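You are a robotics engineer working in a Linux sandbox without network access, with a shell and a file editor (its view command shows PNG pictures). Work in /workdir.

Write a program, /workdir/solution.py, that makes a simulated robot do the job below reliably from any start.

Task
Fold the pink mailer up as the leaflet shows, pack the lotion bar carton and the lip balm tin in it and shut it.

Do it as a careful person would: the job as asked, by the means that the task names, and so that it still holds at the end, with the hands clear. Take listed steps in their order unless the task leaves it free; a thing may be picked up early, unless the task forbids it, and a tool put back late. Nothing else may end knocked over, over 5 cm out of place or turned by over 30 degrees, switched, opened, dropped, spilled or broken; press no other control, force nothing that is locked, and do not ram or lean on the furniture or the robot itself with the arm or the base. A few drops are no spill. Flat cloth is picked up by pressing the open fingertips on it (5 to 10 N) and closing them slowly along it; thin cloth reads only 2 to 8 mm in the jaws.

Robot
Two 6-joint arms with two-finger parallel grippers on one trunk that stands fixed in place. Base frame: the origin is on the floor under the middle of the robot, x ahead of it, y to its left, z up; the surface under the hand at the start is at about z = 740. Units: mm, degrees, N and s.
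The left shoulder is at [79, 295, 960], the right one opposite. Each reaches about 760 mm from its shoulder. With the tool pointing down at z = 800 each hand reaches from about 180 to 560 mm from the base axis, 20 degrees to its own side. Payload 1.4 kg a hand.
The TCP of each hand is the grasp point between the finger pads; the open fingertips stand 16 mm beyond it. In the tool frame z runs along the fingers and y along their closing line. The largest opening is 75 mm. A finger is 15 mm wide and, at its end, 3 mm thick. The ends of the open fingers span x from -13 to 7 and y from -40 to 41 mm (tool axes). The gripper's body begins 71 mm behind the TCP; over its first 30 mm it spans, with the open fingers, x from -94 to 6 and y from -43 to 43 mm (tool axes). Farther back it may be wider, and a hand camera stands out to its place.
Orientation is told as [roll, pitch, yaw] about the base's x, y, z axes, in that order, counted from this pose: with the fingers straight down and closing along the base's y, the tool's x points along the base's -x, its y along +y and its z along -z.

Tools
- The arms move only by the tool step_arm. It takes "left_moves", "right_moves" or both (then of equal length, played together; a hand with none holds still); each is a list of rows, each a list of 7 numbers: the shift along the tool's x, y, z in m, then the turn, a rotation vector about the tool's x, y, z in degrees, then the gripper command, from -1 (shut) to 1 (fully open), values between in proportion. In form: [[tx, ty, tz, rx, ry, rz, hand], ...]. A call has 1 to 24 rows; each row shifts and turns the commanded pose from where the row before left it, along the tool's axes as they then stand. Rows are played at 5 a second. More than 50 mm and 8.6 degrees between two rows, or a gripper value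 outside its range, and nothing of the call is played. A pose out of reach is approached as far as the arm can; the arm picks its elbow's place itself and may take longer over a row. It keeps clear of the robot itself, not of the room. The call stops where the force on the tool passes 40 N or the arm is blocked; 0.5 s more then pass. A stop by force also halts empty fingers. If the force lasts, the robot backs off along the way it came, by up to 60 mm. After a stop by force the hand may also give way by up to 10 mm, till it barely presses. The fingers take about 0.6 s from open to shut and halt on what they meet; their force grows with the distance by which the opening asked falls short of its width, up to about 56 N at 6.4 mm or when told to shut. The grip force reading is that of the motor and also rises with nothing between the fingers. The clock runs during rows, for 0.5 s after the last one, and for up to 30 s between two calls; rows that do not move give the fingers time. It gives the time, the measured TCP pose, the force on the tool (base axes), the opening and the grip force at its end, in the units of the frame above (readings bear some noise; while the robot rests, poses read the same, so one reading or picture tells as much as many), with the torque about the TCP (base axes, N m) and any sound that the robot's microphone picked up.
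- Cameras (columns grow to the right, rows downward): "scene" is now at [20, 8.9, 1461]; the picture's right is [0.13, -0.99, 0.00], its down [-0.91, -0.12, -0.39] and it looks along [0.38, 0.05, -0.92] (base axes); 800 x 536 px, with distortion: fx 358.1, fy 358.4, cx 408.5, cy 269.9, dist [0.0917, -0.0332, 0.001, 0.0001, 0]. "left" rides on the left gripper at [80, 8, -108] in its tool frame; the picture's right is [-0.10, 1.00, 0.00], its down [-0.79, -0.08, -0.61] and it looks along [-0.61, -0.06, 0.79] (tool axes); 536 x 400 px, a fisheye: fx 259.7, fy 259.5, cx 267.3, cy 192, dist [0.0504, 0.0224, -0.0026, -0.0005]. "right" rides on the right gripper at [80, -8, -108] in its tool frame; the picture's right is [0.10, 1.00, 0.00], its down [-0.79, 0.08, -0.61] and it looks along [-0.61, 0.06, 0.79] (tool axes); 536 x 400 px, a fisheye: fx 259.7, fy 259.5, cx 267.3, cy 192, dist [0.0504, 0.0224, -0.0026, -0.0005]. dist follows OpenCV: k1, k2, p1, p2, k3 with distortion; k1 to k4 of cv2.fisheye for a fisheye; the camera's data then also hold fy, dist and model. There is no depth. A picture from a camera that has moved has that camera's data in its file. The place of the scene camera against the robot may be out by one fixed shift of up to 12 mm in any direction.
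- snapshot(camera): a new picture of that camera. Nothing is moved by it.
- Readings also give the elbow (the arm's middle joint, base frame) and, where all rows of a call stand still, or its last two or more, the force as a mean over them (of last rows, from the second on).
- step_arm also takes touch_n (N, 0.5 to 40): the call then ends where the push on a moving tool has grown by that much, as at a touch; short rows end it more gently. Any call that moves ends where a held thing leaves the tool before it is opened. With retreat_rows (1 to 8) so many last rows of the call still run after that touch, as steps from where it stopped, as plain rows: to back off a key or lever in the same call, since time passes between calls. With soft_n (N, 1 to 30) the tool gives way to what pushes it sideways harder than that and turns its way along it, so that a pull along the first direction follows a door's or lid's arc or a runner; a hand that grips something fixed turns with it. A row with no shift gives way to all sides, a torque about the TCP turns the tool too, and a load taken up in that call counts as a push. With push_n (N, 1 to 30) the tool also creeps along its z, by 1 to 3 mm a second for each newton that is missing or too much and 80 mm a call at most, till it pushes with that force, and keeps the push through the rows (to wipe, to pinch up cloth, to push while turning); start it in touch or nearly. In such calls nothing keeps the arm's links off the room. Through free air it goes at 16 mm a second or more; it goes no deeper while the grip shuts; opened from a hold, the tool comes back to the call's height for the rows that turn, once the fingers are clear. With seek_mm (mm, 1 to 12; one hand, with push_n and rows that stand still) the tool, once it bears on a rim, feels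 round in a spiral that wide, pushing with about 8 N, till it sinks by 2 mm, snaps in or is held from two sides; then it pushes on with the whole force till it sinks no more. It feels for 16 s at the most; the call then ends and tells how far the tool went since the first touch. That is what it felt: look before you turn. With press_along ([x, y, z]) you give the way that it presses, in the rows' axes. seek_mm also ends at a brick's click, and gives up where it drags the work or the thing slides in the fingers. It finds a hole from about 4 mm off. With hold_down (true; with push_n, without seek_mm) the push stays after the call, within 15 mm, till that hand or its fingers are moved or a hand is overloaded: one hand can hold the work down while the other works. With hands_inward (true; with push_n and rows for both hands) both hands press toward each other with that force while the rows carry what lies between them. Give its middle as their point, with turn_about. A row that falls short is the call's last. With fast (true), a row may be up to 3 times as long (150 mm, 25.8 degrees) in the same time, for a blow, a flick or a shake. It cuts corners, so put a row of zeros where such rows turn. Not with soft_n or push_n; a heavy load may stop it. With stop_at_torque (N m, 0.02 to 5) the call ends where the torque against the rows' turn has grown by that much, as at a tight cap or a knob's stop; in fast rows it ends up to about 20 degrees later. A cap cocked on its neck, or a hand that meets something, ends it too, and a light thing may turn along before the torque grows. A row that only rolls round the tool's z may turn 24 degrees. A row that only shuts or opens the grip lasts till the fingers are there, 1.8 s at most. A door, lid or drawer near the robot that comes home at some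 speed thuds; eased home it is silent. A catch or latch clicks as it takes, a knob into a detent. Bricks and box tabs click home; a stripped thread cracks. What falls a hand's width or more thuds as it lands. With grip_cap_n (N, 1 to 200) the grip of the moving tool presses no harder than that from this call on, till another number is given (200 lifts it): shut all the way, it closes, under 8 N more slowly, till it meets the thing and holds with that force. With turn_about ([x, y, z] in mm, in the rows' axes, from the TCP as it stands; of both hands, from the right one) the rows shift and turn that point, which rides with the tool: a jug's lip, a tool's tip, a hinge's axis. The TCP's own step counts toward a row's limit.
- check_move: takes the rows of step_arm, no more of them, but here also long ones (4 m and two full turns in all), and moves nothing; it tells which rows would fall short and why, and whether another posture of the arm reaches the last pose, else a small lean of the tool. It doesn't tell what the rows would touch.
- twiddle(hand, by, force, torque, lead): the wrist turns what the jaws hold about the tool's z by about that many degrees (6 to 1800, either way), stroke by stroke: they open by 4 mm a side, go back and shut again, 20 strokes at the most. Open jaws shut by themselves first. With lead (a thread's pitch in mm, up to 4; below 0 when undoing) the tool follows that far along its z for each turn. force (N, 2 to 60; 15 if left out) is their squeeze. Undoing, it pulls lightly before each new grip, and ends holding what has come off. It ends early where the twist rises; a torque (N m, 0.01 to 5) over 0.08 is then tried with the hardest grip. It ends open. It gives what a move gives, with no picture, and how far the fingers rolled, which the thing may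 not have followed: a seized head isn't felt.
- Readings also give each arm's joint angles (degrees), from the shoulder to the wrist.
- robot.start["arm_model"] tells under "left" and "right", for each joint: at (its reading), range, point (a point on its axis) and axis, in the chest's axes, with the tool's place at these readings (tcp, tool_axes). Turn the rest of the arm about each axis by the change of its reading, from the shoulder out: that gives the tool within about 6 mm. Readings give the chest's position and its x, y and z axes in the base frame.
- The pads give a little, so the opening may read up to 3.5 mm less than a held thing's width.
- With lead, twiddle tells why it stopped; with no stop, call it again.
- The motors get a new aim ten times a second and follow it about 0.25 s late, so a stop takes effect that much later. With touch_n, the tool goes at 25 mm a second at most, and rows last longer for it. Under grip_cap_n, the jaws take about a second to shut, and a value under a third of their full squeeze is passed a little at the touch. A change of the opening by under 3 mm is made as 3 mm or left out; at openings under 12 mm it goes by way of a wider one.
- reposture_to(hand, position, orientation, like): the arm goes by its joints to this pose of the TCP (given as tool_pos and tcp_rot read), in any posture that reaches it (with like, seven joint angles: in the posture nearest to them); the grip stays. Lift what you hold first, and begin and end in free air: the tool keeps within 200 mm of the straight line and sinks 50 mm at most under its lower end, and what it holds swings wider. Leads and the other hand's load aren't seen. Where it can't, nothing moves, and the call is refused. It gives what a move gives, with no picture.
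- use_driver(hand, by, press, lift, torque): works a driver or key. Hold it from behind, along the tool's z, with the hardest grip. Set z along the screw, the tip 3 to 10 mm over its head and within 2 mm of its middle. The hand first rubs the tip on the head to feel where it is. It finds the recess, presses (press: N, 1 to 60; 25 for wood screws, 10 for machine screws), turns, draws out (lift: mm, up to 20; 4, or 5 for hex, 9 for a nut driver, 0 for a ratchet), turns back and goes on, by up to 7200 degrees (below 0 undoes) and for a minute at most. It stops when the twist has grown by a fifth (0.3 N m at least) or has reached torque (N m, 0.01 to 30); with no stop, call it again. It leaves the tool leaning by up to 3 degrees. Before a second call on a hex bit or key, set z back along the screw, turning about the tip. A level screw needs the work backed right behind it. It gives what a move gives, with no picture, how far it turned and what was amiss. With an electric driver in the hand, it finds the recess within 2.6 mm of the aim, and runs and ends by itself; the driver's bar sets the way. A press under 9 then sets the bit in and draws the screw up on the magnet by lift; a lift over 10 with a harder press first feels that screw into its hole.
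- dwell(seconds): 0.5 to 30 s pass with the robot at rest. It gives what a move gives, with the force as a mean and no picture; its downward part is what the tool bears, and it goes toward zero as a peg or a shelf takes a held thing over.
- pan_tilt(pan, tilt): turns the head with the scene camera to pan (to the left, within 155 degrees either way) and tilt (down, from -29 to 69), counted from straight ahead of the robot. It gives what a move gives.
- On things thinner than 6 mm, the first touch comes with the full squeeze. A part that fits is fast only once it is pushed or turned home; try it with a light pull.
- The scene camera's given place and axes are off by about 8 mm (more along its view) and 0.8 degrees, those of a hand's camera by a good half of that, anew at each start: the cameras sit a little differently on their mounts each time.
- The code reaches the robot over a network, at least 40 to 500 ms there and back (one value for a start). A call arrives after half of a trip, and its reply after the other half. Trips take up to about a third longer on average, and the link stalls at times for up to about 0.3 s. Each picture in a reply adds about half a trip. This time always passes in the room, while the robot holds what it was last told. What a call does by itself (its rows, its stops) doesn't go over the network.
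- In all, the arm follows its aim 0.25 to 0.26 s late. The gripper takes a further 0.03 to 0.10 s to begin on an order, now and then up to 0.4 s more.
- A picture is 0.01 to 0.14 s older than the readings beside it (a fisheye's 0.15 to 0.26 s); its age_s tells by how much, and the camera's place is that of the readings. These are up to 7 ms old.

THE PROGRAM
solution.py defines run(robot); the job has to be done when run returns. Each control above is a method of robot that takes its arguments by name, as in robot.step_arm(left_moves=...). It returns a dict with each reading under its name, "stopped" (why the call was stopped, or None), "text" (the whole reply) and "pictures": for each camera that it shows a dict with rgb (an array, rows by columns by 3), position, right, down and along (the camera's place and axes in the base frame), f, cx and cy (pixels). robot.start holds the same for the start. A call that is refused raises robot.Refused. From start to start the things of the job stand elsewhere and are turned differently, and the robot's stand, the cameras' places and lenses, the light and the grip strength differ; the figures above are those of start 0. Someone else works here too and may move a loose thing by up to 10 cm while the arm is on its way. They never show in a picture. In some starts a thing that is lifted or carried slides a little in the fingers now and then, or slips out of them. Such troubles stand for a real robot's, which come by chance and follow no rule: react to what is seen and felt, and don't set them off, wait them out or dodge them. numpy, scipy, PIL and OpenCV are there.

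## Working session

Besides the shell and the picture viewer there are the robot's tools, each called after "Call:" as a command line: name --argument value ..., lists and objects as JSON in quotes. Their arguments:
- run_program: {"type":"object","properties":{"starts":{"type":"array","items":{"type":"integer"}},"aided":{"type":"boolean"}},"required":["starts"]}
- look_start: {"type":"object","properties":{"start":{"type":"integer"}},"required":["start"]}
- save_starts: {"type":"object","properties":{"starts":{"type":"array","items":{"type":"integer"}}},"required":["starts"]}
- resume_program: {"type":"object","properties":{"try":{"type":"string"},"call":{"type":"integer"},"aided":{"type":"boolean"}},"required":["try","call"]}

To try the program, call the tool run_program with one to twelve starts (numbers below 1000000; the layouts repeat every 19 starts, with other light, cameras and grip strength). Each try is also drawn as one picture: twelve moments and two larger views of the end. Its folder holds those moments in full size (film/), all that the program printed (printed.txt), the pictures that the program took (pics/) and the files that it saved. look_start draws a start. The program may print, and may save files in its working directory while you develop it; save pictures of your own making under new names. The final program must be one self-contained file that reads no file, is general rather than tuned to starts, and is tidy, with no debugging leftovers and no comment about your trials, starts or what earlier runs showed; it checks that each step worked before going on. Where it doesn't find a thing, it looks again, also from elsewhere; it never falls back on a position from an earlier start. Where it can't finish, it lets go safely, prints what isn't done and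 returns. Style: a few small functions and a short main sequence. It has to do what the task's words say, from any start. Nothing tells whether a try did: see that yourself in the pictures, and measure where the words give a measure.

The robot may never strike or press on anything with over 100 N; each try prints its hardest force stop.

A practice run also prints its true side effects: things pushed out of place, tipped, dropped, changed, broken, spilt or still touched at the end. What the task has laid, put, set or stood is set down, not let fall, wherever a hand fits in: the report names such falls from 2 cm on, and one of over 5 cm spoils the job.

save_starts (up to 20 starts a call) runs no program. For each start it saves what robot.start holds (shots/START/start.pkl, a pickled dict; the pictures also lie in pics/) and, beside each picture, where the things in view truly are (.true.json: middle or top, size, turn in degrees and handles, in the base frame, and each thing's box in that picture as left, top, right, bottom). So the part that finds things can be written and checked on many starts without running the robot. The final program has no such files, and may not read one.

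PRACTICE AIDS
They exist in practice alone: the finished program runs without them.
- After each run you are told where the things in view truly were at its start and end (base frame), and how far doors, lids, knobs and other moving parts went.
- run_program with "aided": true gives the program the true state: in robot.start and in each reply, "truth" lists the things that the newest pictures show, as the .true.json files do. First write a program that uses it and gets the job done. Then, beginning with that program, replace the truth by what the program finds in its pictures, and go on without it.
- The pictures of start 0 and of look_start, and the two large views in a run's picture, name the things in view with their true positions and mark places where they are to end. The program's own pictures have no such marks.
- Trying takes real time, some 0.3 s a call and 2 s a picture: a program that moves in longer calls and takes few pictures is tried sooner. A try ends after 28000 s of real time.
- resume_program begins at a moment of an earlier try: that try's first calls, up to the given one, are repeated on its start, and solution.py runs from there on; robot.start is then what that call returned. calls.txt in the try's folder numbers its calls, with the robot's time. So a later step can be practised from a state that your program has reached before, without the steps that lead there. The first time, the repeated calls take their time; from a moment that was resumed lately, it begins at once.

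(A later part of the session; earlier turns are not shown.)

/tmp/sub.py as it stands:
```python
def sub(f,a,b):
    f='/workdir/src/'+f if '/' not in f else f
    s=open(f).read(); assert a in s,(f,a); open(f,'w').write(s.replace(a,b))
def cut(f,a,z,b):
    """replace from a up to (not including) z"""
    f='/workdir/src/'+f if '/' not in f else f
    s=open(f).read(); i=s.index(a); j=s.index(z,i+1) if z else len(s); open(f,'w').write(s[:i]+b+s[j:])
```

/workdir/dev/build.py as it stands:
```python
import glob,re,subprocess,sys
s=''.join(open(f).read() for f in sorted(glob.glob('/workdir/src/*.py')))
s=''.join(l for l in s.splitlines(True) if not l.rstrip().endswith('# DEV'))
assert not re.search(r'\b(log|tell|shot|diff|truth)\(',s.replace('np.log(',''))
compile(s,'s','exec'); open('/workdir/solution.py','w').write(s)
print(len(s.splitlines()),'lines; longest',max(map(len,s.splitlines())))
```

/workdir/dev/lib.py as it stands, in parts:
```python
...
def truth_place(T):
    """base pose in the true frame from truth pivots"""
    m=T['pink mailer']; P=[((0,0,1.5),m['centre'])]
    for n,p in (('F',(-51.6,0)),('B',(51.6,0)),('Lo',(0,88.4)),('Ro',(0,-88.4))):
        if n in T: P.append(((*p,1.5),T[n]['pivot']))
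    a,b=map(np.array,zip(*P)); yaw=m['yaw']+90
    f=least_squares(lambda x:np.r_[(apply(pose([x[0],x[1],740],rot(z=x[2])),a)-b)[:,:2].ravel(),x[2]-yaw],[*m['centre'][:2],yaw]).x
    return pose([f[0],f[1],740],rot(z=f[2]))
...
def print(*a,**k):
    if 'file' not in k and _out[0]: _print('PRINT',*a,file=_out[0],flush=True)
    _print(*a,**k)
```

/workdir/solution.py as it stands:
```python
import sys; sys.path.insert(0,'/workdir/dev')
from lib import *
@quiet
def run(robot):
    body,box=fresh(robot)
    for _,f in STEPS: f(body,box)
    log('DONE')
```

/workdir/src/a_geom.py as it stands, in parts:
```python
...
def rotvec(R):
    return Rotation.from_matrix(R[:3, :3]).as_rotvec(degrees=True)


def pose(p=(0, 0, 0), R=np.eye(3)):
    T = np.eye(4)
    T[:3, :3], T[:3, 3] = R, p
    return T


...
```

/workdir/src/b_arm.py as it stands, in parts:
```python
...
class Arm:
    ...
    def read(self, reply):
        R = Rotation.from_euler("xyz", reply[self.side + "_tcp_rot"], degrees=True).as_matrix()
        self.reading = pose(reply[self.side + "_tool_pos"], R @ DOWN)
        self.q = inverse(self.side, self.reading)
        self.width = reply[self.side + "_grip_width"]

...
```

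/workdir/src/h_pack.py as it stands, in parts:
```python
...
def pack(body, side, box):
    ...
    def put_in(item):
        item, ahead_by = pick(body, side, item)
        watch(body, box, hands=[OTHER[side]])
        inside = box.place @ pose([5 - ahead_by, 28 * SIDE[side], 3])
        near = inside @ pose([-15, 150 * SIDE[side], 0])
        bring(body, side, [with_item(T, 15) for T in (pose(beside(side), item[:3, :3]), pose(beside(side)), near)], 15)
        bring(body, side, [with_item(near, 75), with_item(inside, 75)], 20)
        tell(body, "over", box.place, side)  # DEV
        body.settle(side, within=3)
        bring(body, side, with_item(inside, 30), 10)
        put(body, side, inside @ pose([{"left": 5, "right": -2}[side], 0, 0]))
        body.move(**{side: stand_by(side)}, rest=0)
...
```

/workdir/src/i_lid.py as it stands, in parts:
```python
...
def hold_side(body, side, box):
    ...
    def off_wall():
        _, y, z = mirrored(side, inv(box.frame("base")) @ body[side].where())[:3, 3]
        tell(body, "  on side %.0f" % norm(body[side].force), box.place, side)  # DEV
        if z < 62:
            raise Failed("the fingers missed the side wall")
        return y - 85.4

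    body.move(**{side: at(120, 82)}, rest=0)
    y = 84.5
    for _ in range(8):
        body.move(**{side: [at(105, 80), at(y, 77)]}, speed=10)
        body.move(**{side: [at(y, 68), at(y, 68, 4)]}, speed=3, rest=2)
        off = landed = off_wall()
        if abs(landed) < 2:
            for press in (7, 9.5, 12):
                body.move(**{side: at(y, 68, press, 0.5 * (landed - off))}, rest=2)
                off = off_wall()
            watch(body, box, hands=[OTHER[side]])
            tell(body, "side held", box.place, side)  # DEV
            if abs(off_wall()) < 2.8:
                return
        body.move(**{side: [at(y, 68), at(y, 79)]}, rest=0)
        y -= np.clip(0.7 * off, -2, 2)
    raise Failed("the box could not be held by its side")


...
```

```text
truly, at the start (base frame, mm): pink mailer middle [354.0, 34.0, 741.0], turned -98.0 degrees; lotion bar carton middle [469.0, 363.0, 749.0], turned -80.0 degrees; pink mailer inside top [358.0, 34.0, 743.0], turned -98.0 degrees; lip balm tin middle [492.0, -287.0, 748.0], turned -94.0 degrees; pink mailer left outer wall middle [371.0, 152.0, 741.0], turned to -0.0 degrees (shut 90.0, open 0.0); pink mailer left wall top middle [376.0, 186.0, 741.0], turned to -0.0 degrees (shut 90.0, open 0.0); pink mailer left inner wall middle [381.0, 218.0, 741.0], turned to -0.0 degrees (shut 90.0, open 0.0); pink mailer left front ear middle [290.0, 152.0, 741.0], turned to -0.0 degrees (shut 90.0, open 0.0); pink mailer left back ear middle [449.0, 129.0, 741.0], turned to 0.0 degrees (shut 90.0, open 0.0); pink mailer front wall middle [273.0, 46.0, 741.0], turned to 0.0 degrees (shut 90.0, open 0.0); pink mailer back wall middle [435.0, 23.0, 741.0], turned to -0.0 degrees (shut 90.0, open 0.0); pink mailer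 left lid wing middle [529.0, 109.0, 741.0], turned to 0.0 degrees (shut 90.0, open 0.0); pink mailer lid middle [515.0, 11.0, 741.0], turned to -0.0 degrees (shut 90.0, open 0.0); pink mailer right front ear middle [259.0, -61.0, 741.0], turned to -0.0 degrees (shut 90.0, open 0.0); pink mailer right outer wall middle [337.0, -83.0, 741.0], turned to -0.0 degrees (shut 90.0, open 0.0); pink mailer right back ear middle [419.0, -84.0, 741.0], turned to 0.0 degrees (shut 90.0, open 0.0)
truly, at the end (base frame, mm): pink mailer right wall top middle [424.0, -92.0, 803.0], turned to 90.2 degrees (shut 90.0, open 0.0); pink mailer left wall top middle [434.0, 78.0, 802.0], turned to 90.5 degrees (shut 90.0, open 0.0); pink mailer right outer wall middle [424.0, -96.0, 772.0], turned to 89.5 degrees (shut 90.0, open 0.0); pink mailer left outer wall middle [435.0, 81.0, 772.0], turned to 89.5 degrees (shut 90.0, open 0.0); pink mailer right inner wall middle [424.0, -89.0, 773.0], turned to 89.2 degrees (shut 90.0, open 0.0); pink mailer left inner wall middle [434.0, 74.0, 773.0], turned to 88.8 degrees (shut 90.0, open 0.0); pink mailer lid middle [429.0, -7.0, 800.0], turned to 91.4 degrees (shut 90.0, open 0.0); pink mailer front wall middle [377.0, -4.0, 772.0], turned to 89.2 degrees (shut 90.0, open 0.0); pink mailer back wall middle [480.0, -10.0, 772.0], turned to 91.2 degrees (shut 90.0, open 0.0); mailer leaflet middle [787.0, 76.0, 873.0], turned -88.0 degrees
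truly, parts that move: pink mailer left outer wall turns from 90 (shut) to 0 (open) degrees: -0 at the start, -0 to 90.4 on the way, 89.5 at the end; pink mailer left wall top turns from 90 (shut) to 0 (open) degrees: -0 at the start, -0 to 98.4 on the way, 90.5 at the end; pink mailer left inner wall turns from 90 (shut) to 0 (open) degrees: -0 at the start, -0 to 107.9 on the way, 88.8 at the end; pink mailer left front ear turns from 90 (shut) to 0 (open) degrees: -0 at the start, -21.5 to 171.9 on the way, 90 at the end; pink mailer left back ear turns from 90 (shut) to 0 (open) degrees: 0 at the start, -52.4 to 172 on the way, 89.5 at the end; pink mailer front wall turns from 90 (shut) to 0 (open) degrees: 0 at the start, 0 to 146.5 on the way, 89.2 at the end; pink mailer back wall turns from 90 (shut) to 0 (open) degrees: -0 at the start, -0 to 155.5 on the way, 91.2 at the end; pink mailer left lid wing turns from 90 (shut) to 0 (open) degrees: 0 at the start, -0.8 to 172 on the way, 99.8 at the end

start 90: the program ran to its end; ended at 984 s after 510 calls; force stops 0; side effects: none; picture: runs/092_start90/film.png
truly, at the start (base frame, mm): pink mailer middle [419.0, -83.0, 741.0], turned -67.0 degrees; lotion bar carton middle [443.0, 299.0, 749.0], turned -100.0 degrees; pink mailer inside top [423.0, -81.0, 743.0], turned -67.0 degrees; lip balm tin middle [470.0, -336.0, 748.0], turned -76.0 degrees; pink mailer left inner wall middle [347.0, 89.0, 741.0], turned to -0.0 degrees (shut 90.0, open 0.0); pink mailer left wall top middle [360.0, 58.0, 741.0], turned to -0.0 degrees (shut 90.0, open 0.0); pink mailer left outer wall middle [373.0, 27.0, 741.0], turned to -0.0 degrees (shut 90.0, open 0.0); pink mailer left front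 ear middle [303.0, -15.0, 741.0], turned to -0.0 degrees (shut 90.0, open 0.0); pink mailer left back ear middle [451.0, 48.0, 741.0], turned to 0.0 degrees (shut 90.0, open 0.0); pink mailer left lid wing middle [530.0, 72.0, 741.0], turned to 0.0 degrees (shut 90.0, open 0.0); pink mailer front wall middle [344.0, -114.0, 741.0], turned to 0.0 degrees (shut 90.0, open 0.0); pink mailer back wall middle [495.0, -51.0, 741.0], turned to -0.0 degrees (shut 90.0, open 0.0); pink mailer lid middle [569.0, -20.0, 741.0], turned to -0.0 degrees (shut 90.0, open 0.0); pink mailer right front ear middle [387.0, -213.0, 741.0], turned to -0.0 degrees (shut 90.0, open 0.0); pink mailer right outer wall middle [465.0, -192.0, 741.0], turned to -0.0 degrees (shut 90.0, open 0.0); pink mailer tuck flap middle [639.0, 10.0, 741.0], turned to -0.0 degrees (shut 90.0, open 0.0)
truly, at the end (base frame, mm): pink mailer left wall top middle [409.0, 78.0, 802.0], turned to 91.7 degrees (shut 90.0, open 0.0); pink mailer right wall top middle [399.0, -92.0, 803.0], turned to 90.4 degrees (shut 90.0, open 0.0); pink mailer left outer wall middle [410.0, 82.0, 772.0], turned to 89.6 degrees (shut 90.0, open 0.0); pink mailer right outer wall middle [399.0, -95.0, 772.0], turned to 89.5 degrees (shut 90.0, open 0.0); pink mailer left inner wall middle [409.0, 74.0, 773.0], turned to 87.6 degrees (shut 90.0, open 0.0); pink mailer right inner wall middle [399.0, -88.0, 773.0], turned to 88.9 degrees (shut 90.0, open 0.0); pink mailer lid middle [405.0, -7.0, 800.0], turned to 91.5 degrees (shut 90.0, open 0.0); pink mailer front wall middle [353.0, -4.0, 772.0], turned to 89.3 degrees (shut 90.0, open 0.0); pink mailer back wall middle [455.0, -10.0, 772.0], turned to 91.1 degrees (shut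 90.0, open 0.0); mailer leaflet middle [781.0, 45.0, 873.0], turned -90.0 degrees
truly, parts that move: pink mailer left inner wall turns from 90 (shut) to 0 (open) degrees: -0 at the start, -0 to 105.9 on the way, 87.6 at the end; pink mailer left wall top turns from 90 (shut) to 0 (open) degrees: -0 at the start, -0.5 to 98.7 on the way, 91.7 at the end; pink mailer left outer wall turns from 90 (shut) to 0 (open) degrees: -0 at the start, -0 to 90.4 on the way, 89.6 at the end; pink mailer left front ear turns from 90 (shut) to 0 (open) degrees: -0 at the start, -21.7 to 172 on the way, 89.4 at the end; pink mailer left back ear turns from 90 (shut) to 0 (open) degrees: 0 at the start, -48.4 to 172 on the way, 89.4 at the end; pink mailer left lid wing turns from 90 (shut) to 0 (open) degrees: 0 at the start, 0 to 172 on the way, 99.3 at the end; pink mailer front wall turns from 90 (shut) to 0 (open) degrees: 0 at the start, 0 to 146.4 on the way, 89.3 at the end; pink mailer back wall turns from 90 (shut) to 0 (open) degrees: -0 at the start, -0 to 154 on the way, 91.1 at the end

start 91: the program ran to its end; ended at 1018 s after 500 calls; force stops 0; side effects: none; picture: runs/092_start91/film.png
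truly, at the start (base frame, mm): pink mailer middle [343.0, 109.0, 741.0], turned -117.0 degrees; lotion bar carton middle [438.0, 383.0, 749.0], turned -123.0 degrees; pink mailer inside top [346.0, 107.0, 743.0], turned -117.0 degrees; lip balm tin middle [441.0, -247.0, 748.0], turned -92.0 degrees; pink mailer left front ear middle [319.0, 241.0, 741.0], turned to -0.0 degrees (shut 90.0, open 0.0); pink mailer left inner wall middle [426.0, 275.0, 741.0], turned to -0.0 degrees (shut 90.0, open 0.0); pink mailer left wall top middle [412.0, 245.0, 741.0], turned to -0.0 degrees (shut 90.0, open 0.0); pink mailer right inner wall middle [259.0, -57.0, 741.0], turned to -0.0 degrees (shut 90.0, open 0.0); pink mailer left outer wall middle [396.0, 215.0, 741.0], turned to -0.0 degrees (shut 90.0, open 0.0)
truly, at the end (base frame, mm): pink mailer left wall top middle [421.0, 85.0, 803.0], turned to 88.1 degrees (shut 90.0, open 0.0); pink mailer right wall top middle [410.0, -85.0, 803.0], turned to 90.0 degrees (shut 90.0, open 0.0); pink mailer left outer wall middle [421.0, 89.0, 772.0], turned to 89.5 degrees (shut 90.0, open 0.0); pink mailer right outer wall middle [410.0, -88.0, 772.0], turned to 89.5 degrees (shut 90.0, open 0.0); pink mailer left inner wall middle [421.0, 81.0, 773.0], turned to 91.3 degrees (shut 90.0, open 0.0); pink mailer right inner wall middle [411.0, -81.0, 773.0], turned to 89.3 degrees (shut 90.0, open 0.0); pink mailer lid middle [416.0, 0.0, 800.0], turned to 91.4 degrees (shut 90.0, open 0.0); pink mailer front wall middle [364.0, 3.0, 772.0], turned to 89.3 degrees (shut 90.0, open 0.0); pink mailer back wall middle [467.0, -3.0, 772.0], turned to 91.2 degrees (shut 90.0, open 0.0); mailer leaflet middle [711.0, 148.0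, 873.0], turned -90.0 degrees
truly, parts that move: pink mailer left front ear turns from 90 (shut) to 0 (open) degrees: -0 at the start, -15.2 to 172 on the way, 89.7 at the end; pink mailer left inner wall turns from 90 (shut) to 0 (open) degrees: -0 at the start, -0 to 105.6 on the way, 91.3 at the end; pink mailer left wall top turns from 90 (shut) to 0 (open) degrees: -0 at the start, -0 to 98.4 on the way, 88.1 at the end; pink mailer right inner wall turns from 90 (shut) to 0 (open) degrees: -0 at the start, -0 to 104.5 on the way, 89.3 at the end; pink mailer left outer wall turns from 90 (shut) to 0 (open) degrees: -0 at the start, -0 to 90.4 on the way, 89.5 at the end; pink mailer front wall turns from 90 (shut) to 0 (open) degrees: 0 at the start, 0 to 143.9 on the way, 89.3 at the end; pink mailer left back ear turns from 90 (shut) to 0 (open) degrees: 0 at the start, -44.8 to 172 on the way, 89.5 at the end; pink mailer back wall turns from 90 (shut) to 0 (open) degrees: -0 at the start, -0 to 153.4 on the way, 91.2 at the end
```

```bash
cd /workdir; for d in runs/092_start*; do echo "== $d"; grep -E "PRINT|STOP|after-close" $d/out.txt | cut -c1-140; grep -E "on side" $d/out.txt | awk '{gsub(/[\[\]]/," "); printf "%s:%s ", $3,$6} END{print ""}'; grep -E "^down r.*lid=[89]" $d/out.txt | cut -c1-40; done; cat dev/ends.py
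```

```text
== runs/092_start51
  STOP stopped in row 5 (left hand): the held thing left the tool; the commanded pose is now the measured one
WATCH 256 after-close-side   0.2  -0.6   0.1 Lo89-1 Lt91-24 Li87+15 q0.94 4s
  STOP stopped in row 5 (right hand): the held thing left the tool; the commanded pose is now the measured one
  STOP stopped in row 4 (right hand): the held thing left the tool; the commanded pose is now the measured one
WATCH 292 after-close-side  -0.0   0.5   0.0 Ro89-1 Rt90-22 Ri88+36 q0.94 5s
WATCH 463 after-close-lid  -0.6  -0.0   0.3 lid91-4 Lt94-5 Li84+6 Lw98+4 Rw103+4 q0.98 2s
4:86. 7:85.7 10:85.2 12:84.3 12:84.4 
down r [-48.6  16.5  65.5] err [-2.1 -3.
== runs/092_start63
  STOP stopped in row 5 (left hand): the held thing left the tool; the commanded pose is now the measured one
WATCH 274 after-close-side   0.8  -0.9   0.1 Lo89-1 Lt91-18 Li88-25 q0.96 5s
  STOP stopped in row 5 (right hand): the held thing left the tool; the commanded pose is now the measured one
  STOP stopped in row 5 (right hand): the held thing left the tool; the commanded pose is now the measured one
WATCH 310 after-close-side   0.9   0.1  -0.2 Ro89-0 Rt91-17 Ri87-41 q0.96 5s
WATCH 489 after-close-lid   0.2  -0.1   0.1 lid91-3 Rw103+3 q0.98 3s
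4:86.4 7:86.3 10:86. 12:86. 12:86.2 
down r [-43.   15.9  65. ] err [ 3.5 -4.
== runs/092_start65
  STOP stopped in row 5 (left hand): the held thing left the tool; the commanded pose is now the measured one
WATCH 252 after-close-side   0.6  -0.9   0.3 Lo89-1 Lt90-23 Li89-5 q0.97 4s
  STOP stopped in row 5 (right hand): the held thing left the tool; the commanded pose is now the measured one
  STOP stopped in row 7 (left hand): the force on the tool passed its limit at 40 N (the readings are from after the stop); the commanded po
WATCH 290 after-close-side   0.3  -0.2   0.2 Ro89+1 Rt91-20 Ri88+27 q0.96 5s
WATCH 474 after-close-lid   0.1  -0.0  -0.0 lid91-3 Rw103+5 q0.97 3s
4:86.1 7:86.7 10:86.4 12:86.2 12:86. 
down r [-47.1  15.8  64.9] err [-0.5 -4.
== runs/092_start68
  STOP stopped in row 4 (left hand): the held thing left the tool; the commanded pose is now the measured one
  STOP stopped in row 5 (left hand): the held thing left the tool; the commanded pose is now the measured one
  STOP stopped in row 4 (left hand): the held thing left the tool; the commanded pose is now the measured one
  STOP stopped in row 5 (left hand): the held thing left the tool; the commanded pose is now the measured one
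WATCH 286 after-close-side   0.5  -0.8   0.0 Lo89-1 Lt90-23 Li88+14 q0.91 5s
  STOP stopped in row 5 (right hand): the held thing left the tool; the commanded pose is now the measured one
WATCH 322 after-close-side   0.1   0.4  -0.1 Ro89-1 Rt90-22 Ri88+14 q0.92 5s
WATCH 502 after-close-lid  -0.3  -0.2  -0.3 lid91-4 Rw103+4 q0.98 3s
4:82.8 4:84.3 7:84.4 10:85.1 12:83.1 12:83.4 
down r [-44.2  16.4  65.4] err [ 2.3 -3.
== runs/092_start71
  STOP stopped in row 4 (left hand): the held thing left the tool; the commanded pose is now the measured one
  STOP stopped in row 5 (left hand): the held thing left the tool; the commanded pose is now the measured one
  STOP stopped in row 3 (right hand): the force on the tool passed its limit at 40 N (the readings are from after the stop); the commanded p
  STOP stopped in row 2 (right hand): the force on the tool passed its limit at 40 N (the readings are from after the stop); the commanded p
WATCH 298 after-close-side  -0.1  -0.5  -0.1 Lo89-1 Lt91-20 Li88+35 q0.93 5s
  STOP stopped in row 3 (right hand): the held thing left the tool; the commanded pose is now the measured one
  STOP stopped in row 3 (right hand): the held thing left the tool; the commanded pose is now the measured one
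  STOP stopped in row 4 (right hand): the held thing left the tool; the commanded pose is now the measured one
WATCH 338 after-close-side   0.1   0.7   0.2 Ro89-1 Rt91-17 Ri87+29 q0.94 5s
WATCH 520 after-close-lid  -0.4  -0.0  -0.1 lid91-4 Lw98+5 Rw103+4 q0.98 3s
4:85.6 7:84.2 10:83.4 12:82.8 12:82.9 
down r [-47.7  18.   64.4] err [-1.1 -2.
== runs/092_start85
  STOP stopped in row 5 (left hand): the held thing left the tool; the commanded pose is now the measured one
  STOP stopped in row 4 (left hand): the held thing left the tool; the commanded pose is now the measured one
WATCH 274 after-close-side   0.1  -1.0   0.2 Lo89-1 Lt90-1 Li88+11 q0.95 3s
  STOP stopped in row 5 (right hand): the held thing left the tool; the commanded pose is now the measured one
WATCH 309 after-close-side  -0.3   0.0  -0.3 Ro89-0 Rt90-19 Ri88+33 q0.96 5s
WATCH 473 after-close-lid  -0.8  -0.2   0.2 lid91-4 Rw103+4 q0.97 2s
4:86.7 7:87. 10:86.5 12:86.5 12:86.8 
down r [-47.8  16.7  65.2] err [-1.2 -3.
== runs/092_start86
  STOP stopped in row 5 (left hand): the held thing left the tool; the commanded pose is now the measured one
  STOP stopped in row 4 (left hand): the held thing left the tool; the commanded pose is now the measured one
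WATCH 280 after-close-side  -0.4   0.8   0.4 Lo89+0 Lt91-2 Li88+12 q0.94 5s
  STOP stopped in row 3 (right hand): the held thing left the tool; the commanded pose is now the measured one
  STOP stopped in row 5 (right hand): the held thing left the tool; the commanded pose is now the measured one
  STOP stopped in row 4 (right hand): the held thing left the tool; the commanded pose is now the measured one
WATCH 315 after-close-side  -0.6   0.6   0.3 Ro89-1 Rt90-16 Ri88+28 q0.94 5s
WATCH 486 after-close-lid  -1.3  -0.4   0.1 lid91-4 Lw99+3 Rw103+5 q0.98 3s
4:85.8 7:85.9 10:85.8 12:85.8 12:86.3 
down r [-45.1  16.5  65.1] err [ 1.4 -3.
== runs/092_start87
  STOP stopped in row 4 (left hand): the held thing left the tool; the commanded pose is now the measured one
  STOP stopped in row 5 (left hand): the held thing left the tool; the commanded pose is now the measured one
  STOP stopped in row 4 (left hand): the held thing left the tool; the commanded pose is now the measured one
WATCH 289 after-close-side   0.5  -1.0   0.0 Lo89-0 Lt91+4 Li87+5 q0.93 5s
  STOP stopped in row 5 (right hand): the held thing left the tool; the commanded pose is now the measured one
WATCH 322 after-close-side   0.3  -0.3  -0.2 Ro89-0 Rt89-23 Ri89+13 q0.93 5s
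WATCH 500 after-close-lid  -0.3  -0.5  -0.1 lid91-3 Rw103+3 q0.98 2s
4:82.3 4:83.9 7:82.9 10:82.8 12:83.1 12:82.9 
down r [-44.6  17.3  65. ] err [ 1.9 -2.
== runs/092_start88
  STOP stopped in row 4 (left hand): the held thing left the tool; the commanded pose is now the measured one
  STOP stopped in row 5 (left hand): the held thing left the tool; the commanded pose is now the measured one
  STOP stopped in row 5 (left hand): the held thing left the tool; the commanded pose is now the measured one
WATCH 294 after-close-side   0.6  -0.6   0.2 Lo89-1 Lt91+20 Li88-14 q0.94 5s
  STOP stopped in row 5 (right hand): the held thing left the tool; the commanded pose is now the measured one
  STOP stopped in row 5 (right hand): the held thing left the tool; the commanded pose is now the measured one
  STOP stopped in row 2 (left hand): the force on the tool passed its limit at 40 N (the readings are from after the stop); the commanded po
WATCH 332 after-close-side   0.2   0.5   0.2 Ro89-0 Rt90-17 Ri89+30 q0.94 3s
WATCH 506 after-close-lid  -0.6  -0.1  -0.0 lid91-3 Lt94-4 Li85+5 q0.98 3s
4:85.6 7:85.2 10:85. 12:84.9 12:84.6 
down r [-43.9  16.5  65.4] err [ 2.6 -3.
== runs/092_start89
  STOP stopped in row 5 (left hand): the held thing left the tool; the commanded pose is now the measured one
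  STOP stopped in row 4 (left hand): the held thing left the tool; the commanded pose is now the measured one
  STOP stopped in row 5 (left hand): the held thing left the tool; the commanded pose is now the measured one
WATCH 285 after-close-side  -0.1  -1.1   0.3 Lo89-1 Lt90-21 Li88+28 q0.95 6s
  STOP stopped in row 5 (right hand): the held thing left the tool; the commanded pose is now the measured one
  STOP stopped in row 5 (right hand): the held thing left the tool; the commanded pose is now the measured one
  STOP stopped in row 5 (right hand): the held thing left the tool; the commanded pose is now the measured one
WATCH 321 after-close-side  -1.1   0.6   0.3 Ro89-1 Rt90-19 Ri89+14 q0.96 5s
WATCH 498 after-close-lid  -1.7  -0.3   0.5 lid91-3 Rw103+4 q1.01 3s
4:86.9 7:86.4 10:86.3 12:85.9 12:86.4 
down r [-44.   16.1  64.8] err [ 2.6 -3.
== runs/092_start90
  STOP stopped in row 5 (left hand): the held thing left the tool; the commanded pose is now the measured one
  STOP stopped in row 5 (left hand): the held thing left the tool; the commanded pose is now the measured one
WATCH 295 after-close-side   0.3  -0.7   0.1 Lo89-1 Lt90+21 Li88-14 q0.94 5s
WATCH 330 after-close-side   0.1   0.5  -0.1 Ro89-0 Rt90-16 Ri88-42 q0.94 5s
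WATCH 509 after-close-lid  -0.6   0.3  -0.1 lid91-4 Rw103+4 q0.97 3s
4:84.4 7:85.1 10:83.9 12:83.5 12:83.8 
down r [-47.2  17.9  64.3] err [-0.6 -2.
== runs/092_start91
  STOP stopped in row 4 (left hand): the held thing left the tool; the commanded pose is now the measured one
  STOP stopped in row 5 (left hand): the held thing left the tool; the commanded pose is now the measured one
WATCH 296 after-close-side  -0.3  -0.8  -0.1 Lo89-0 Lt88-20 Li91+10 q0.96 5s
  STOP stopped in row 5 (right hand): the held thing left the tool; the commanded pose is now the measured one
  STOP stopped in row 5 (right hand): the held thing left the tool; the commanded pose is now the measured one
WATCH 332 after-close-side  -0.0  -0.2  -0.5 Ro89-1 Rt90+19 Ri89-12 q0.94 5s
WATCH 499 after-close-lid  -0.9  -0.4  -0.5 lid91-4 Lw99+3 Rw103+5 q0.98 2s
4:87.3 7:87.5 10:87.2 12:86.1 12:86.5 
down r [-48.   17.8  65.3] err [-1.4 -2.
import sys,json; sys.path.insert(0,'/workdir/dev')
from vdata import *
o=[]
def crop(f,r,label=''):
    data=json.load(open(f[:-3]+'json')); data['rgb']=cv2.imread(f)[...,::-1].copy(); c=View(data,camera_pose(data)).project(np.array([410,0,785.]))
    im=cv2.resize(cv2.getRectSubPix(data['rgb'],(int(r*1.25),r),tuple(c)),(200,160),interpolation=cv2.INTER_CUBIC); cv2.putText(im,label,(2,14),0,.5,(0,0,255),2); return im
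for d in sorted(glob.glob('runs/'+sys.argv[1]+'_*')):
    S,L,R=(sorted(glob.glob(f'{d}/pics/*_{c}.png')) for c in ('scene','left','right'))
    for f in S[::-1]:
        data=json.load(open(f[:-3]+'json')); data['rgb']=cv2.imread(f)[...,::-1].copy()
        if spot_carton(View(data,camera_pose(data))) is not None: break
    o+=[crop(f,110,d.split('start')[1]),crop(S[-1],110),crop(R[-1],190)]
save(o,6)
```

```bash
cd /workdir; cat > /tmp/cp.py <<'EOF'
import sys; sys.path.insert(0,'/workdir/dev')
from lib import *
for d in sorted(glob.glob('runs/'+sys.argv[1]+'_*')):
    o=[]
    for pat in ('pack','fold-flaps'):
        f=sorted(glob.glob(d+'/w*_%s.pkl'%pat))[-1]; T=pickle.load(open(f,'rb'))[4]
        for n in ('lotion bar carton','lip balm tin'):
            if n in T and 'pink mailer' in T:
                t=T[n]; D=inv(truth_place(T))@pose([*t['centre'][:2],740],rot(z=t['yaw']+90)); o+=[np.r_[D[:2,3],rotvec(D)[2],t['tilt']]]
    print(d[-8:],*o)
EOF
python3 /tmp/cp.py 092; grep -h -B4 -A2 "passed its limit" runs/092_start*/out.txt | cut -c1-130
```

```text
_start51 [ 5.9 31.2 90.   0. ] [  1. -29.  -3.   0.] [ 4.8 31.6 90.5  0. ] [ -2.3 -29.4  -2.5   0. ]
_start63 [ 2.8 31.1 90.   0. ] [  1.8 -28.  -14.    0. ] [ 3.  31.3 89.3  0. ] [  1.4 -27.  -14.7   0. ]
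_start65 [ 4.5 30.  91.3  0. ] [  2.8 -27.  -14.7   0. ] [ 4.8 29.9 91.   0. ] [  1.7 -26.7 -15.    0. ]
_start68 [  0.8  31.4 -90.    0. ] [  1.8 -27.6 -13.    0. ] [  0.1  30.7 -90.1   0. ] [  2.1 -27.4 -12.1   0. ]
_start71 [ -2.3  31.4 -90.2   0. ] [  0.4 -27.7  12.8   0. ] [ -2.6  30.8 -89.8   0. ] [ -0.3 -28.1  13.2   0. ]
_start85 [  4.   29.5 -90.    0. ] [  3.  -28.6  -9.    0. ] [  4.1  29.2 -90.1   0. ] [  3.  -28.1  -9.1   0. ]
_start86 [ 1.9 30.1 90.5  0. ] [  2.4 -26.9  -3.5   0. ] [ 1.  30.3 89.8  0. ] [  0.8 -27.   -3.2   0. ]
_start87 [  0.7  30.3 -90.5   0. ] [  2.3 -28.6 -13.5   0. ] [  1.   30.3 -90.2   0. ] [  1.9 -28.9 -13.2   0. ]
_start88 [ -0.7  29.7 -90.5   0. ] [  0.7 -28.3 -33.5   0. ] [ -1.4  28.5 -89.2   0. ] [ -1.6 -28.8 -33.2   0. ]
_start89 [ 4.8 29.  89.7  0. ] [ -3.5 -29.   -3.3   0. ] [ 4.8 29.8 90.   0. ] [ -4.1 -29.2  -4.    0. ]
_start90 [  3.8  30.6 -91.3   0. ] [ -2.5 -31.3  13.7   0. ] [  3.8  30.5 -91.6   0. ] [ -2.4 -31.4  13.4   0. ]
_start91 [  2.9  31.1 -90.    0. ] [  1. -29.  -1.   0.] [  2.3  31.  -90.2   0. ] [  0.4 -29.3  -1.2   0. ]
ROLLED [-1.   2.3  0.2]  -1.0  -1.7  -0.4 
low r [ 19.5 -74.7  22.5] err [-4.5 10.3  0. ] w 28.4 F=87.3 B=88.5 Lbe=89.4 Lo=89.5 Lt=90.3 Li=89.1 Rfe=89.3 Rbe=89.4 Ro=88.9 Rt=
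pinch 24 r [ 20.5 -77.   22.7] err [-3.5  8.   2.2] w 22.8 F=87.3 B=88.5 Lbe=89.4 Lo=89.5 Lt=90.3 Li=89.1 Rfe=89.4 Rbe=89.4 Ro=89.
  STOP stopped in row 5 (right hand): the held thing left the tool; the commanded pose is now the measured one
  STOP stopped in row 7 (left hand): the force on the tool passed its limit at 40 N (the readings are from after the stop); the co
pinch 17 r [ 22.6 -83.9  25.6] err [0.6 1.1 0.1] w 17.2 F=87.7 B=88.6 Lbe=89.4 Lo=89.5 Lt=90.2 Li=89.1 Rfe=89.4 Rbe=89.4 Ro=89.5 R
pinch 13 r [ 21.7 -81.5  30.8] err [1.7 3.5 1.3] w 14.0 F=87.8 B=88.6 Lbe=89.4 Lo=89.5 Lt=90.2 Li=89.1 Rfe=89.4 Rbe=89.4 Ro=89.5 R
--
  STOP stopped in row 5 (left hand): the held thing left the tool; the commanded pose is now the measured one
pinch 17 l [17.2 84.4 22.1] err [-4.8 -0.6 -3.4] w 17.2 F=87.5 B=86 Lfe=89.4 Lbe=89.4 Lo=89.6 Lt=71 Li=104.3 Lw=0.8 Rfe=88.7 Rbe=8
pinch 13 l [16.8 84.4 25.9] err [-3.2 -0.6 -3.6] w 14.3 F=87.5 B=86 Lfe=89.4 Lbe=89.4 Lo=89.6 Lt=71 Li=104.4 Lw=0.8 Rfe=88.7 Rbe=8
press 7 l [14.8 81.1 13.8] err [-10.2  -3.9   1.3] w 14.3 F=87.4 B=86 Lfe=89.4 Lbe=89.4 Lo=89.5 Lt=71.5 Li=103.9 Lw=0.8 Rfe=88.7 R
  STOP stopped in row 3 (right hand): the force on the tool passed its limit at 40 N (the readings are from after the stop); the c
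squeeze 8 l [14.9 83.  13.4] err [-10.1  -2.    0.9] w 8.8 F=87.4 B=86 Lfe=89.8 Lbe=89.8 Lo=90.3 Lt=70.9 Li=109.2 Lw=0.8 Rfe=88.7 
press 10 l [15.2 79.8 13.6] err [-9.8 -5.2  1.1] w 13.9 F=87.4 B=85.9 Lfe=89.5 Lbe=89.5 Lo=89.8 Lt=70.6 Li=107.4 Lw=0.8 Rfe=88.7 R
  STOP stopped in row 2 (right hand): the force on the tool passed its limit at 40 N (the readings are from after the stop); the c
squeeze 7 l [15.8 81.2 13.4] err [-9.2 -3.8  0.9] w 8.8 F=87.4 B=85.9 Lfe=89.8 Lbe=89.8 Lo=90.3 Lt=71.1 Li=109 Lw=0.8 Rfe=88.7 Rbe
press 12 l [15.6 78.5 13. ] err [-9.4 -6.5  0.5] w 13.9 F=87.4 B=85.9 Lfe=89.5 Lbe=89.5 Lo=89.8 Lt=70.7 Li=107.5 Lw=0.8 Rfe=88.7 R
--
  STOP stopped in row 5 (right hand): the held thing left the tool; the commanded pose is now the measured one
pinch 13 r [ 17.7 -85.3  23.8] err [-2.3 -0.3 -5.7] w 12.9 F=90.3 B=88.7 Lbe=89.4 Lo=89.5 Lt=91 Li=88.3 Rfe=89.5 Rbe=89.4 Ro=89.6 
press 7 r [ 19.9 -81.7  14.5] err [-5.1  3.3  2. ] w 12.9 F=87.8 B=88.7 Lbe=89.4 Lo=89.5 Lt=91 Li=88.3 Rfe=89.4 Rbe=89.5 Ro=89.6 R
  TEXT heard: click
  STOP stopped in row 2 (left hand): the force on the tool passed its limit at 40 N (the readings are from after the stop); the co
squeeze 8 r [ 20.1 -83.5  13.5] err [-4.9  1.5  1. ] w 9.1 F=87.9 B=89.1 Lbe=89.4 Lo=89.5 Lt=91 Li=88.3 Rfe=89.6 Rbe=89.6 Ro=90 Rt
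press 10 r [ 20.7 -81.2  12.7] err [-4.3  3.8  0.2] w 13.3 F=87.9 B=89.2 Lbe=89.4 Lo=89.5 Lt=91 Li=88.3 Rfe=89.4 Rbe=89.4 Ro=89.5 
```

```bash
cd /workdir; cat > /tmp/e3.py <<'EOF'
exec(open('/tmp/sub.py').read())
sub('i_lid.py','''        off = landed = off_wall()
        if abs(landed) < 2:
''','''        off = off_wall()
        if abs(off) < 2:
''')
sub('i_lid.py','0.5 * (landed - off)','-0.6 * off')
sub('i_lid.py','return y - 85.4','return y - 85.5')
sub('i_lid.py','abs(off_wall()) < 2.8','abs(off_wall()) < 2.7')
sub('h_pack.py','{"left": 5, "right": -2}','{"left": 7, "right": 0}')
EOF
python3 /tmp/e3.py; python3 dev/build.py; wc solution.py; sed -n 1,175p solution.py
```

```text
1693 lines; longest 143
 1693 10309 78549 solution.py
"""Fold the pink mailer, pack the lotion bar carton and the lip balm tin in it, and shut it.

Both arms are first measured against the flat blank with their cameras. A model of the mailer's panels is
then fitted to the pictures before and after each fold, and a fold that did not take is repeated.
"""
import re
from contextlib import suppress
from copy import copy
from functools import lru_cache
from itertools import chain

import cv2
import numpy as np
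from scipy.ndimage import map_coordinates
from scipy.optimize import least_squares
from scipy.spatial.transform import Rotation

inv, norm = np.linalg.inv, np.linalg.norm

# ---------------------------------------------------------------- geometry (mm, degrees)

TABLE = 740.0
SIDE = {"left": 1, "right": -1}
OTHER = {"left": "right", "right": "left"}
DOWN = np.diag([-1.0, 1.0, -1.0])
TIP = np.array([2.0, 0.0, 16.0])  # middle of the fingers' ends in the tool frame
LIMITS = np.array([[-148, 173], [-88, 118], [2, 175], [-88, 88], [2, 178], [-118, 118.0]])


def rot(x=0.0, y=0.0, z=0.0):
    """Matrix of a rotation vector."""
    return cv2.Rodrigues(np.radians([float(x), float(y), float(z)]))[0]


def rotvec(R):
    return Rotation.from_matrix(R[:3, :3]).as_rotvec(degrees=True)


def pose(p=(0, 0, 0), R=np.eye(3)):
    T = np.eye(4)
    T[:3, :3], T[:3, 3] = R, p
    return T


def twist(x):
    return pose(x[:3], rot(*x[3:6]))


def untwist(T):
    return np.r_[T[:3, 3], rotvec(T)]


def apply(T, points):
    return np.asarray(points, float) @ T[:3, :3].T + T[:3, 3]


def between(A, B, t):
    turn = rot(*(t * rotvec(inv(A) @ B)))
    return pose(A[:3, 3] * (1 - t) + B[:3, 3] * t, A[:3, :3] @ turn)


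def unit(v):
    return v / (norm(v, axis=-1, keepdims=True) + 1e-12)


def sin(a):
    return np.sin(np.radians(a))


def cos(a):
    return np.cos(np.radians(a))


def atan2(y, x):
    return np.degrees(np.arctan2(y, x))


def forward(side, q):
    """TCP pose of the ideal arm."""
    s = SIDE[side]
    yaw = rot(z=-s * q[0])
    pitch = rot(y=q[1] + q[2] + q[3] - 180)
    wrist = (rot(y=q[1]) @ [0, 0, 264] + rot(y=q[1] + q[2] - 90) @ [245, 0, 60]
             + pitch @ [0, 0, -74] + [20, 0, 0])
    R = yaw @ pitch @ rot(x=s * (q[4] - 90)) @ rot(z=s * q[5]) @ DOWN
    return pose([60, 300 * s, 960] + yaw @ wrist + R @ [44, 0, 166.3], R)


def inverse(side, T):
    """Joint angles of the ideal arm; NaN where the pose is too far away."""
    s = SIDE[side]
    wrist = apply(T, [-44, 0, -166.3]) - [60, 300 * s, 960]
    yaw = atan2(wrist[1], wrist[0])
    R = rot(z=-yaw) @ T[:3, :3] @ DOWN
    pitch, roll = atan2(R[0, 2], R[2, 2]), atan2(-R[1, 2], np.hypot(R[1, 0], R[1, 1]))
    x, _, z = rot(z=-yaw) @ wrist - [20, 0, 0] - rot(y=pitch) @ [0, 0, -74]
    fore = np.hypot(245, 60)
    c = (x * x + z * z - 264 ** 2 - fore ** 2) / (2 * 264 * fore)
    if abs(c) > 1:
        return np.full(6, np.nan)
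    bend = np.degrees(np.arccos(c))
    q2 = atan2(x, z) - atan2(fore * sin(bend), 264 + fore * c)
    q3 = bend + atan2(60, 245)
    return np.array([-s * yaw, q2, q3, pitch + 180 - q2 - q3, 90 + s * roll, s * atan2(R[1, 0], R[1, 1])])


def weight_torque(q):
    """Rough torque (N m) that the arm's own weight puts on each joint."""
    wrist = -1.2 * sin(q[1] + q[2] + q[3] - 180)
    elbow = 4.9 * sin(q[1] + q[2] - 13.8) + wrist
    return np.array([0, 8.3 * sin(q[1]) + elbow, elbow, wrist, 0, 0])


# ---------------------------------------------------------------- arms

class Failed(Exception):
    """A step could not be done."""


class Arm:
    """One arm: what it was told, what it reads, and how its true pose differs from that."""

    STIFFNESS = np.radians([80, 80, 80, 10, 10, 10])  # N m per degree
    # errors: 4 joint offsets, 6 of the base, 6 of the camera's mount, 3 of flex, 2 of backlash, 1 of roll
    USUAL = np.r_[np.zeros(16), 0.05, 0.0, 0.4, 0.18, 0.05, 0]
    SPREAD = np.r_[1, 1, 4, 4, 10, 10, 8, 1, 1, 2, 4, 4, 4, 0.5, 0.5, 0.5, 0.04, 0.05, 0.3, 0.1, 0.05, 3]

    def __init__(self, side, start):
        self.side = side
        self.errors = self.USUAL.copy()
        self.drag = np.ones(6)    # friction of each joint, against the usual
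        self.droop = np.zeros(6)  # where each joint rests, against its command
        self.way = np.zeros(6)    # the way each joint last went, -1 to 1
        self.force = np.zeros(6)
        self.opening = 75.0
        self.read(start)
        self.sent = self.reading
        self.mount = inv(self.reading) @ camera_pose(start["pictures"][side])
        self.goal = self.where()

    def read(self, reply):
        R = Rotation.from_euler("xyz", reply[self.side + "_tcp_rot"], degrees=True).as_matrix()
        self.reading = pose(reply[self.side + "_tool_pos"], R @ DOWN)
        self.q = inverse(self.side, self.reading)
        self.width = reply[self.side + "_grip_width"]

    def base(self, errors):
        foot = pose([60, 300 * SIDE[self.side], 960])
        return foot @ twist(errors[4:10]) @ inv(foot)

    @staticmethod
    def joint_error(errors, q, way):
        return (np.r_[0, errors[:4], 0] + np.r_[0, errors[16:19], 0, 0] * weight_torque(q)
                - np.r_[errors[19:21], 0, 0, 0, 0] * way + np.r_[0, 0, 0, 0, 0, errors[21]])

    def true_tool(self, q, way, errors):
        return self.base(errors) @ forward(self.side, q + self.joint_error(errors, q, way))

    def loaded_way(self):
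        return np.tanh(5 * (inverse(self.side, self.sent) - self.q))

    def where(self):
        """True pose of the fingers' ends."""
        lag = inverse(self.side, self.sent) + self.droop - self.q
        friction = self.drag * self.usual_friction(self.q)
        flex = 0.085 * (lag - np.clip(lag, -friction, friction))
        return self.true_tool(self.q - flex, self.loaded_way(), self.errors) @ pose(TIP)

    def camera(self):
        return self.where() @ pose(-TIP) @ self.mount @ twist(self.errors[10:16])

    def joints_for(self, tip):
        """Readings at which the fingers' ends are truly at this pose, backlash aside."""
        q = inverse(self.side, inv(self.base(self.errors)) @ tip @ pose(-TIP))
        return q - self.joint_error(self.errors, q, np.zeros(6))
```

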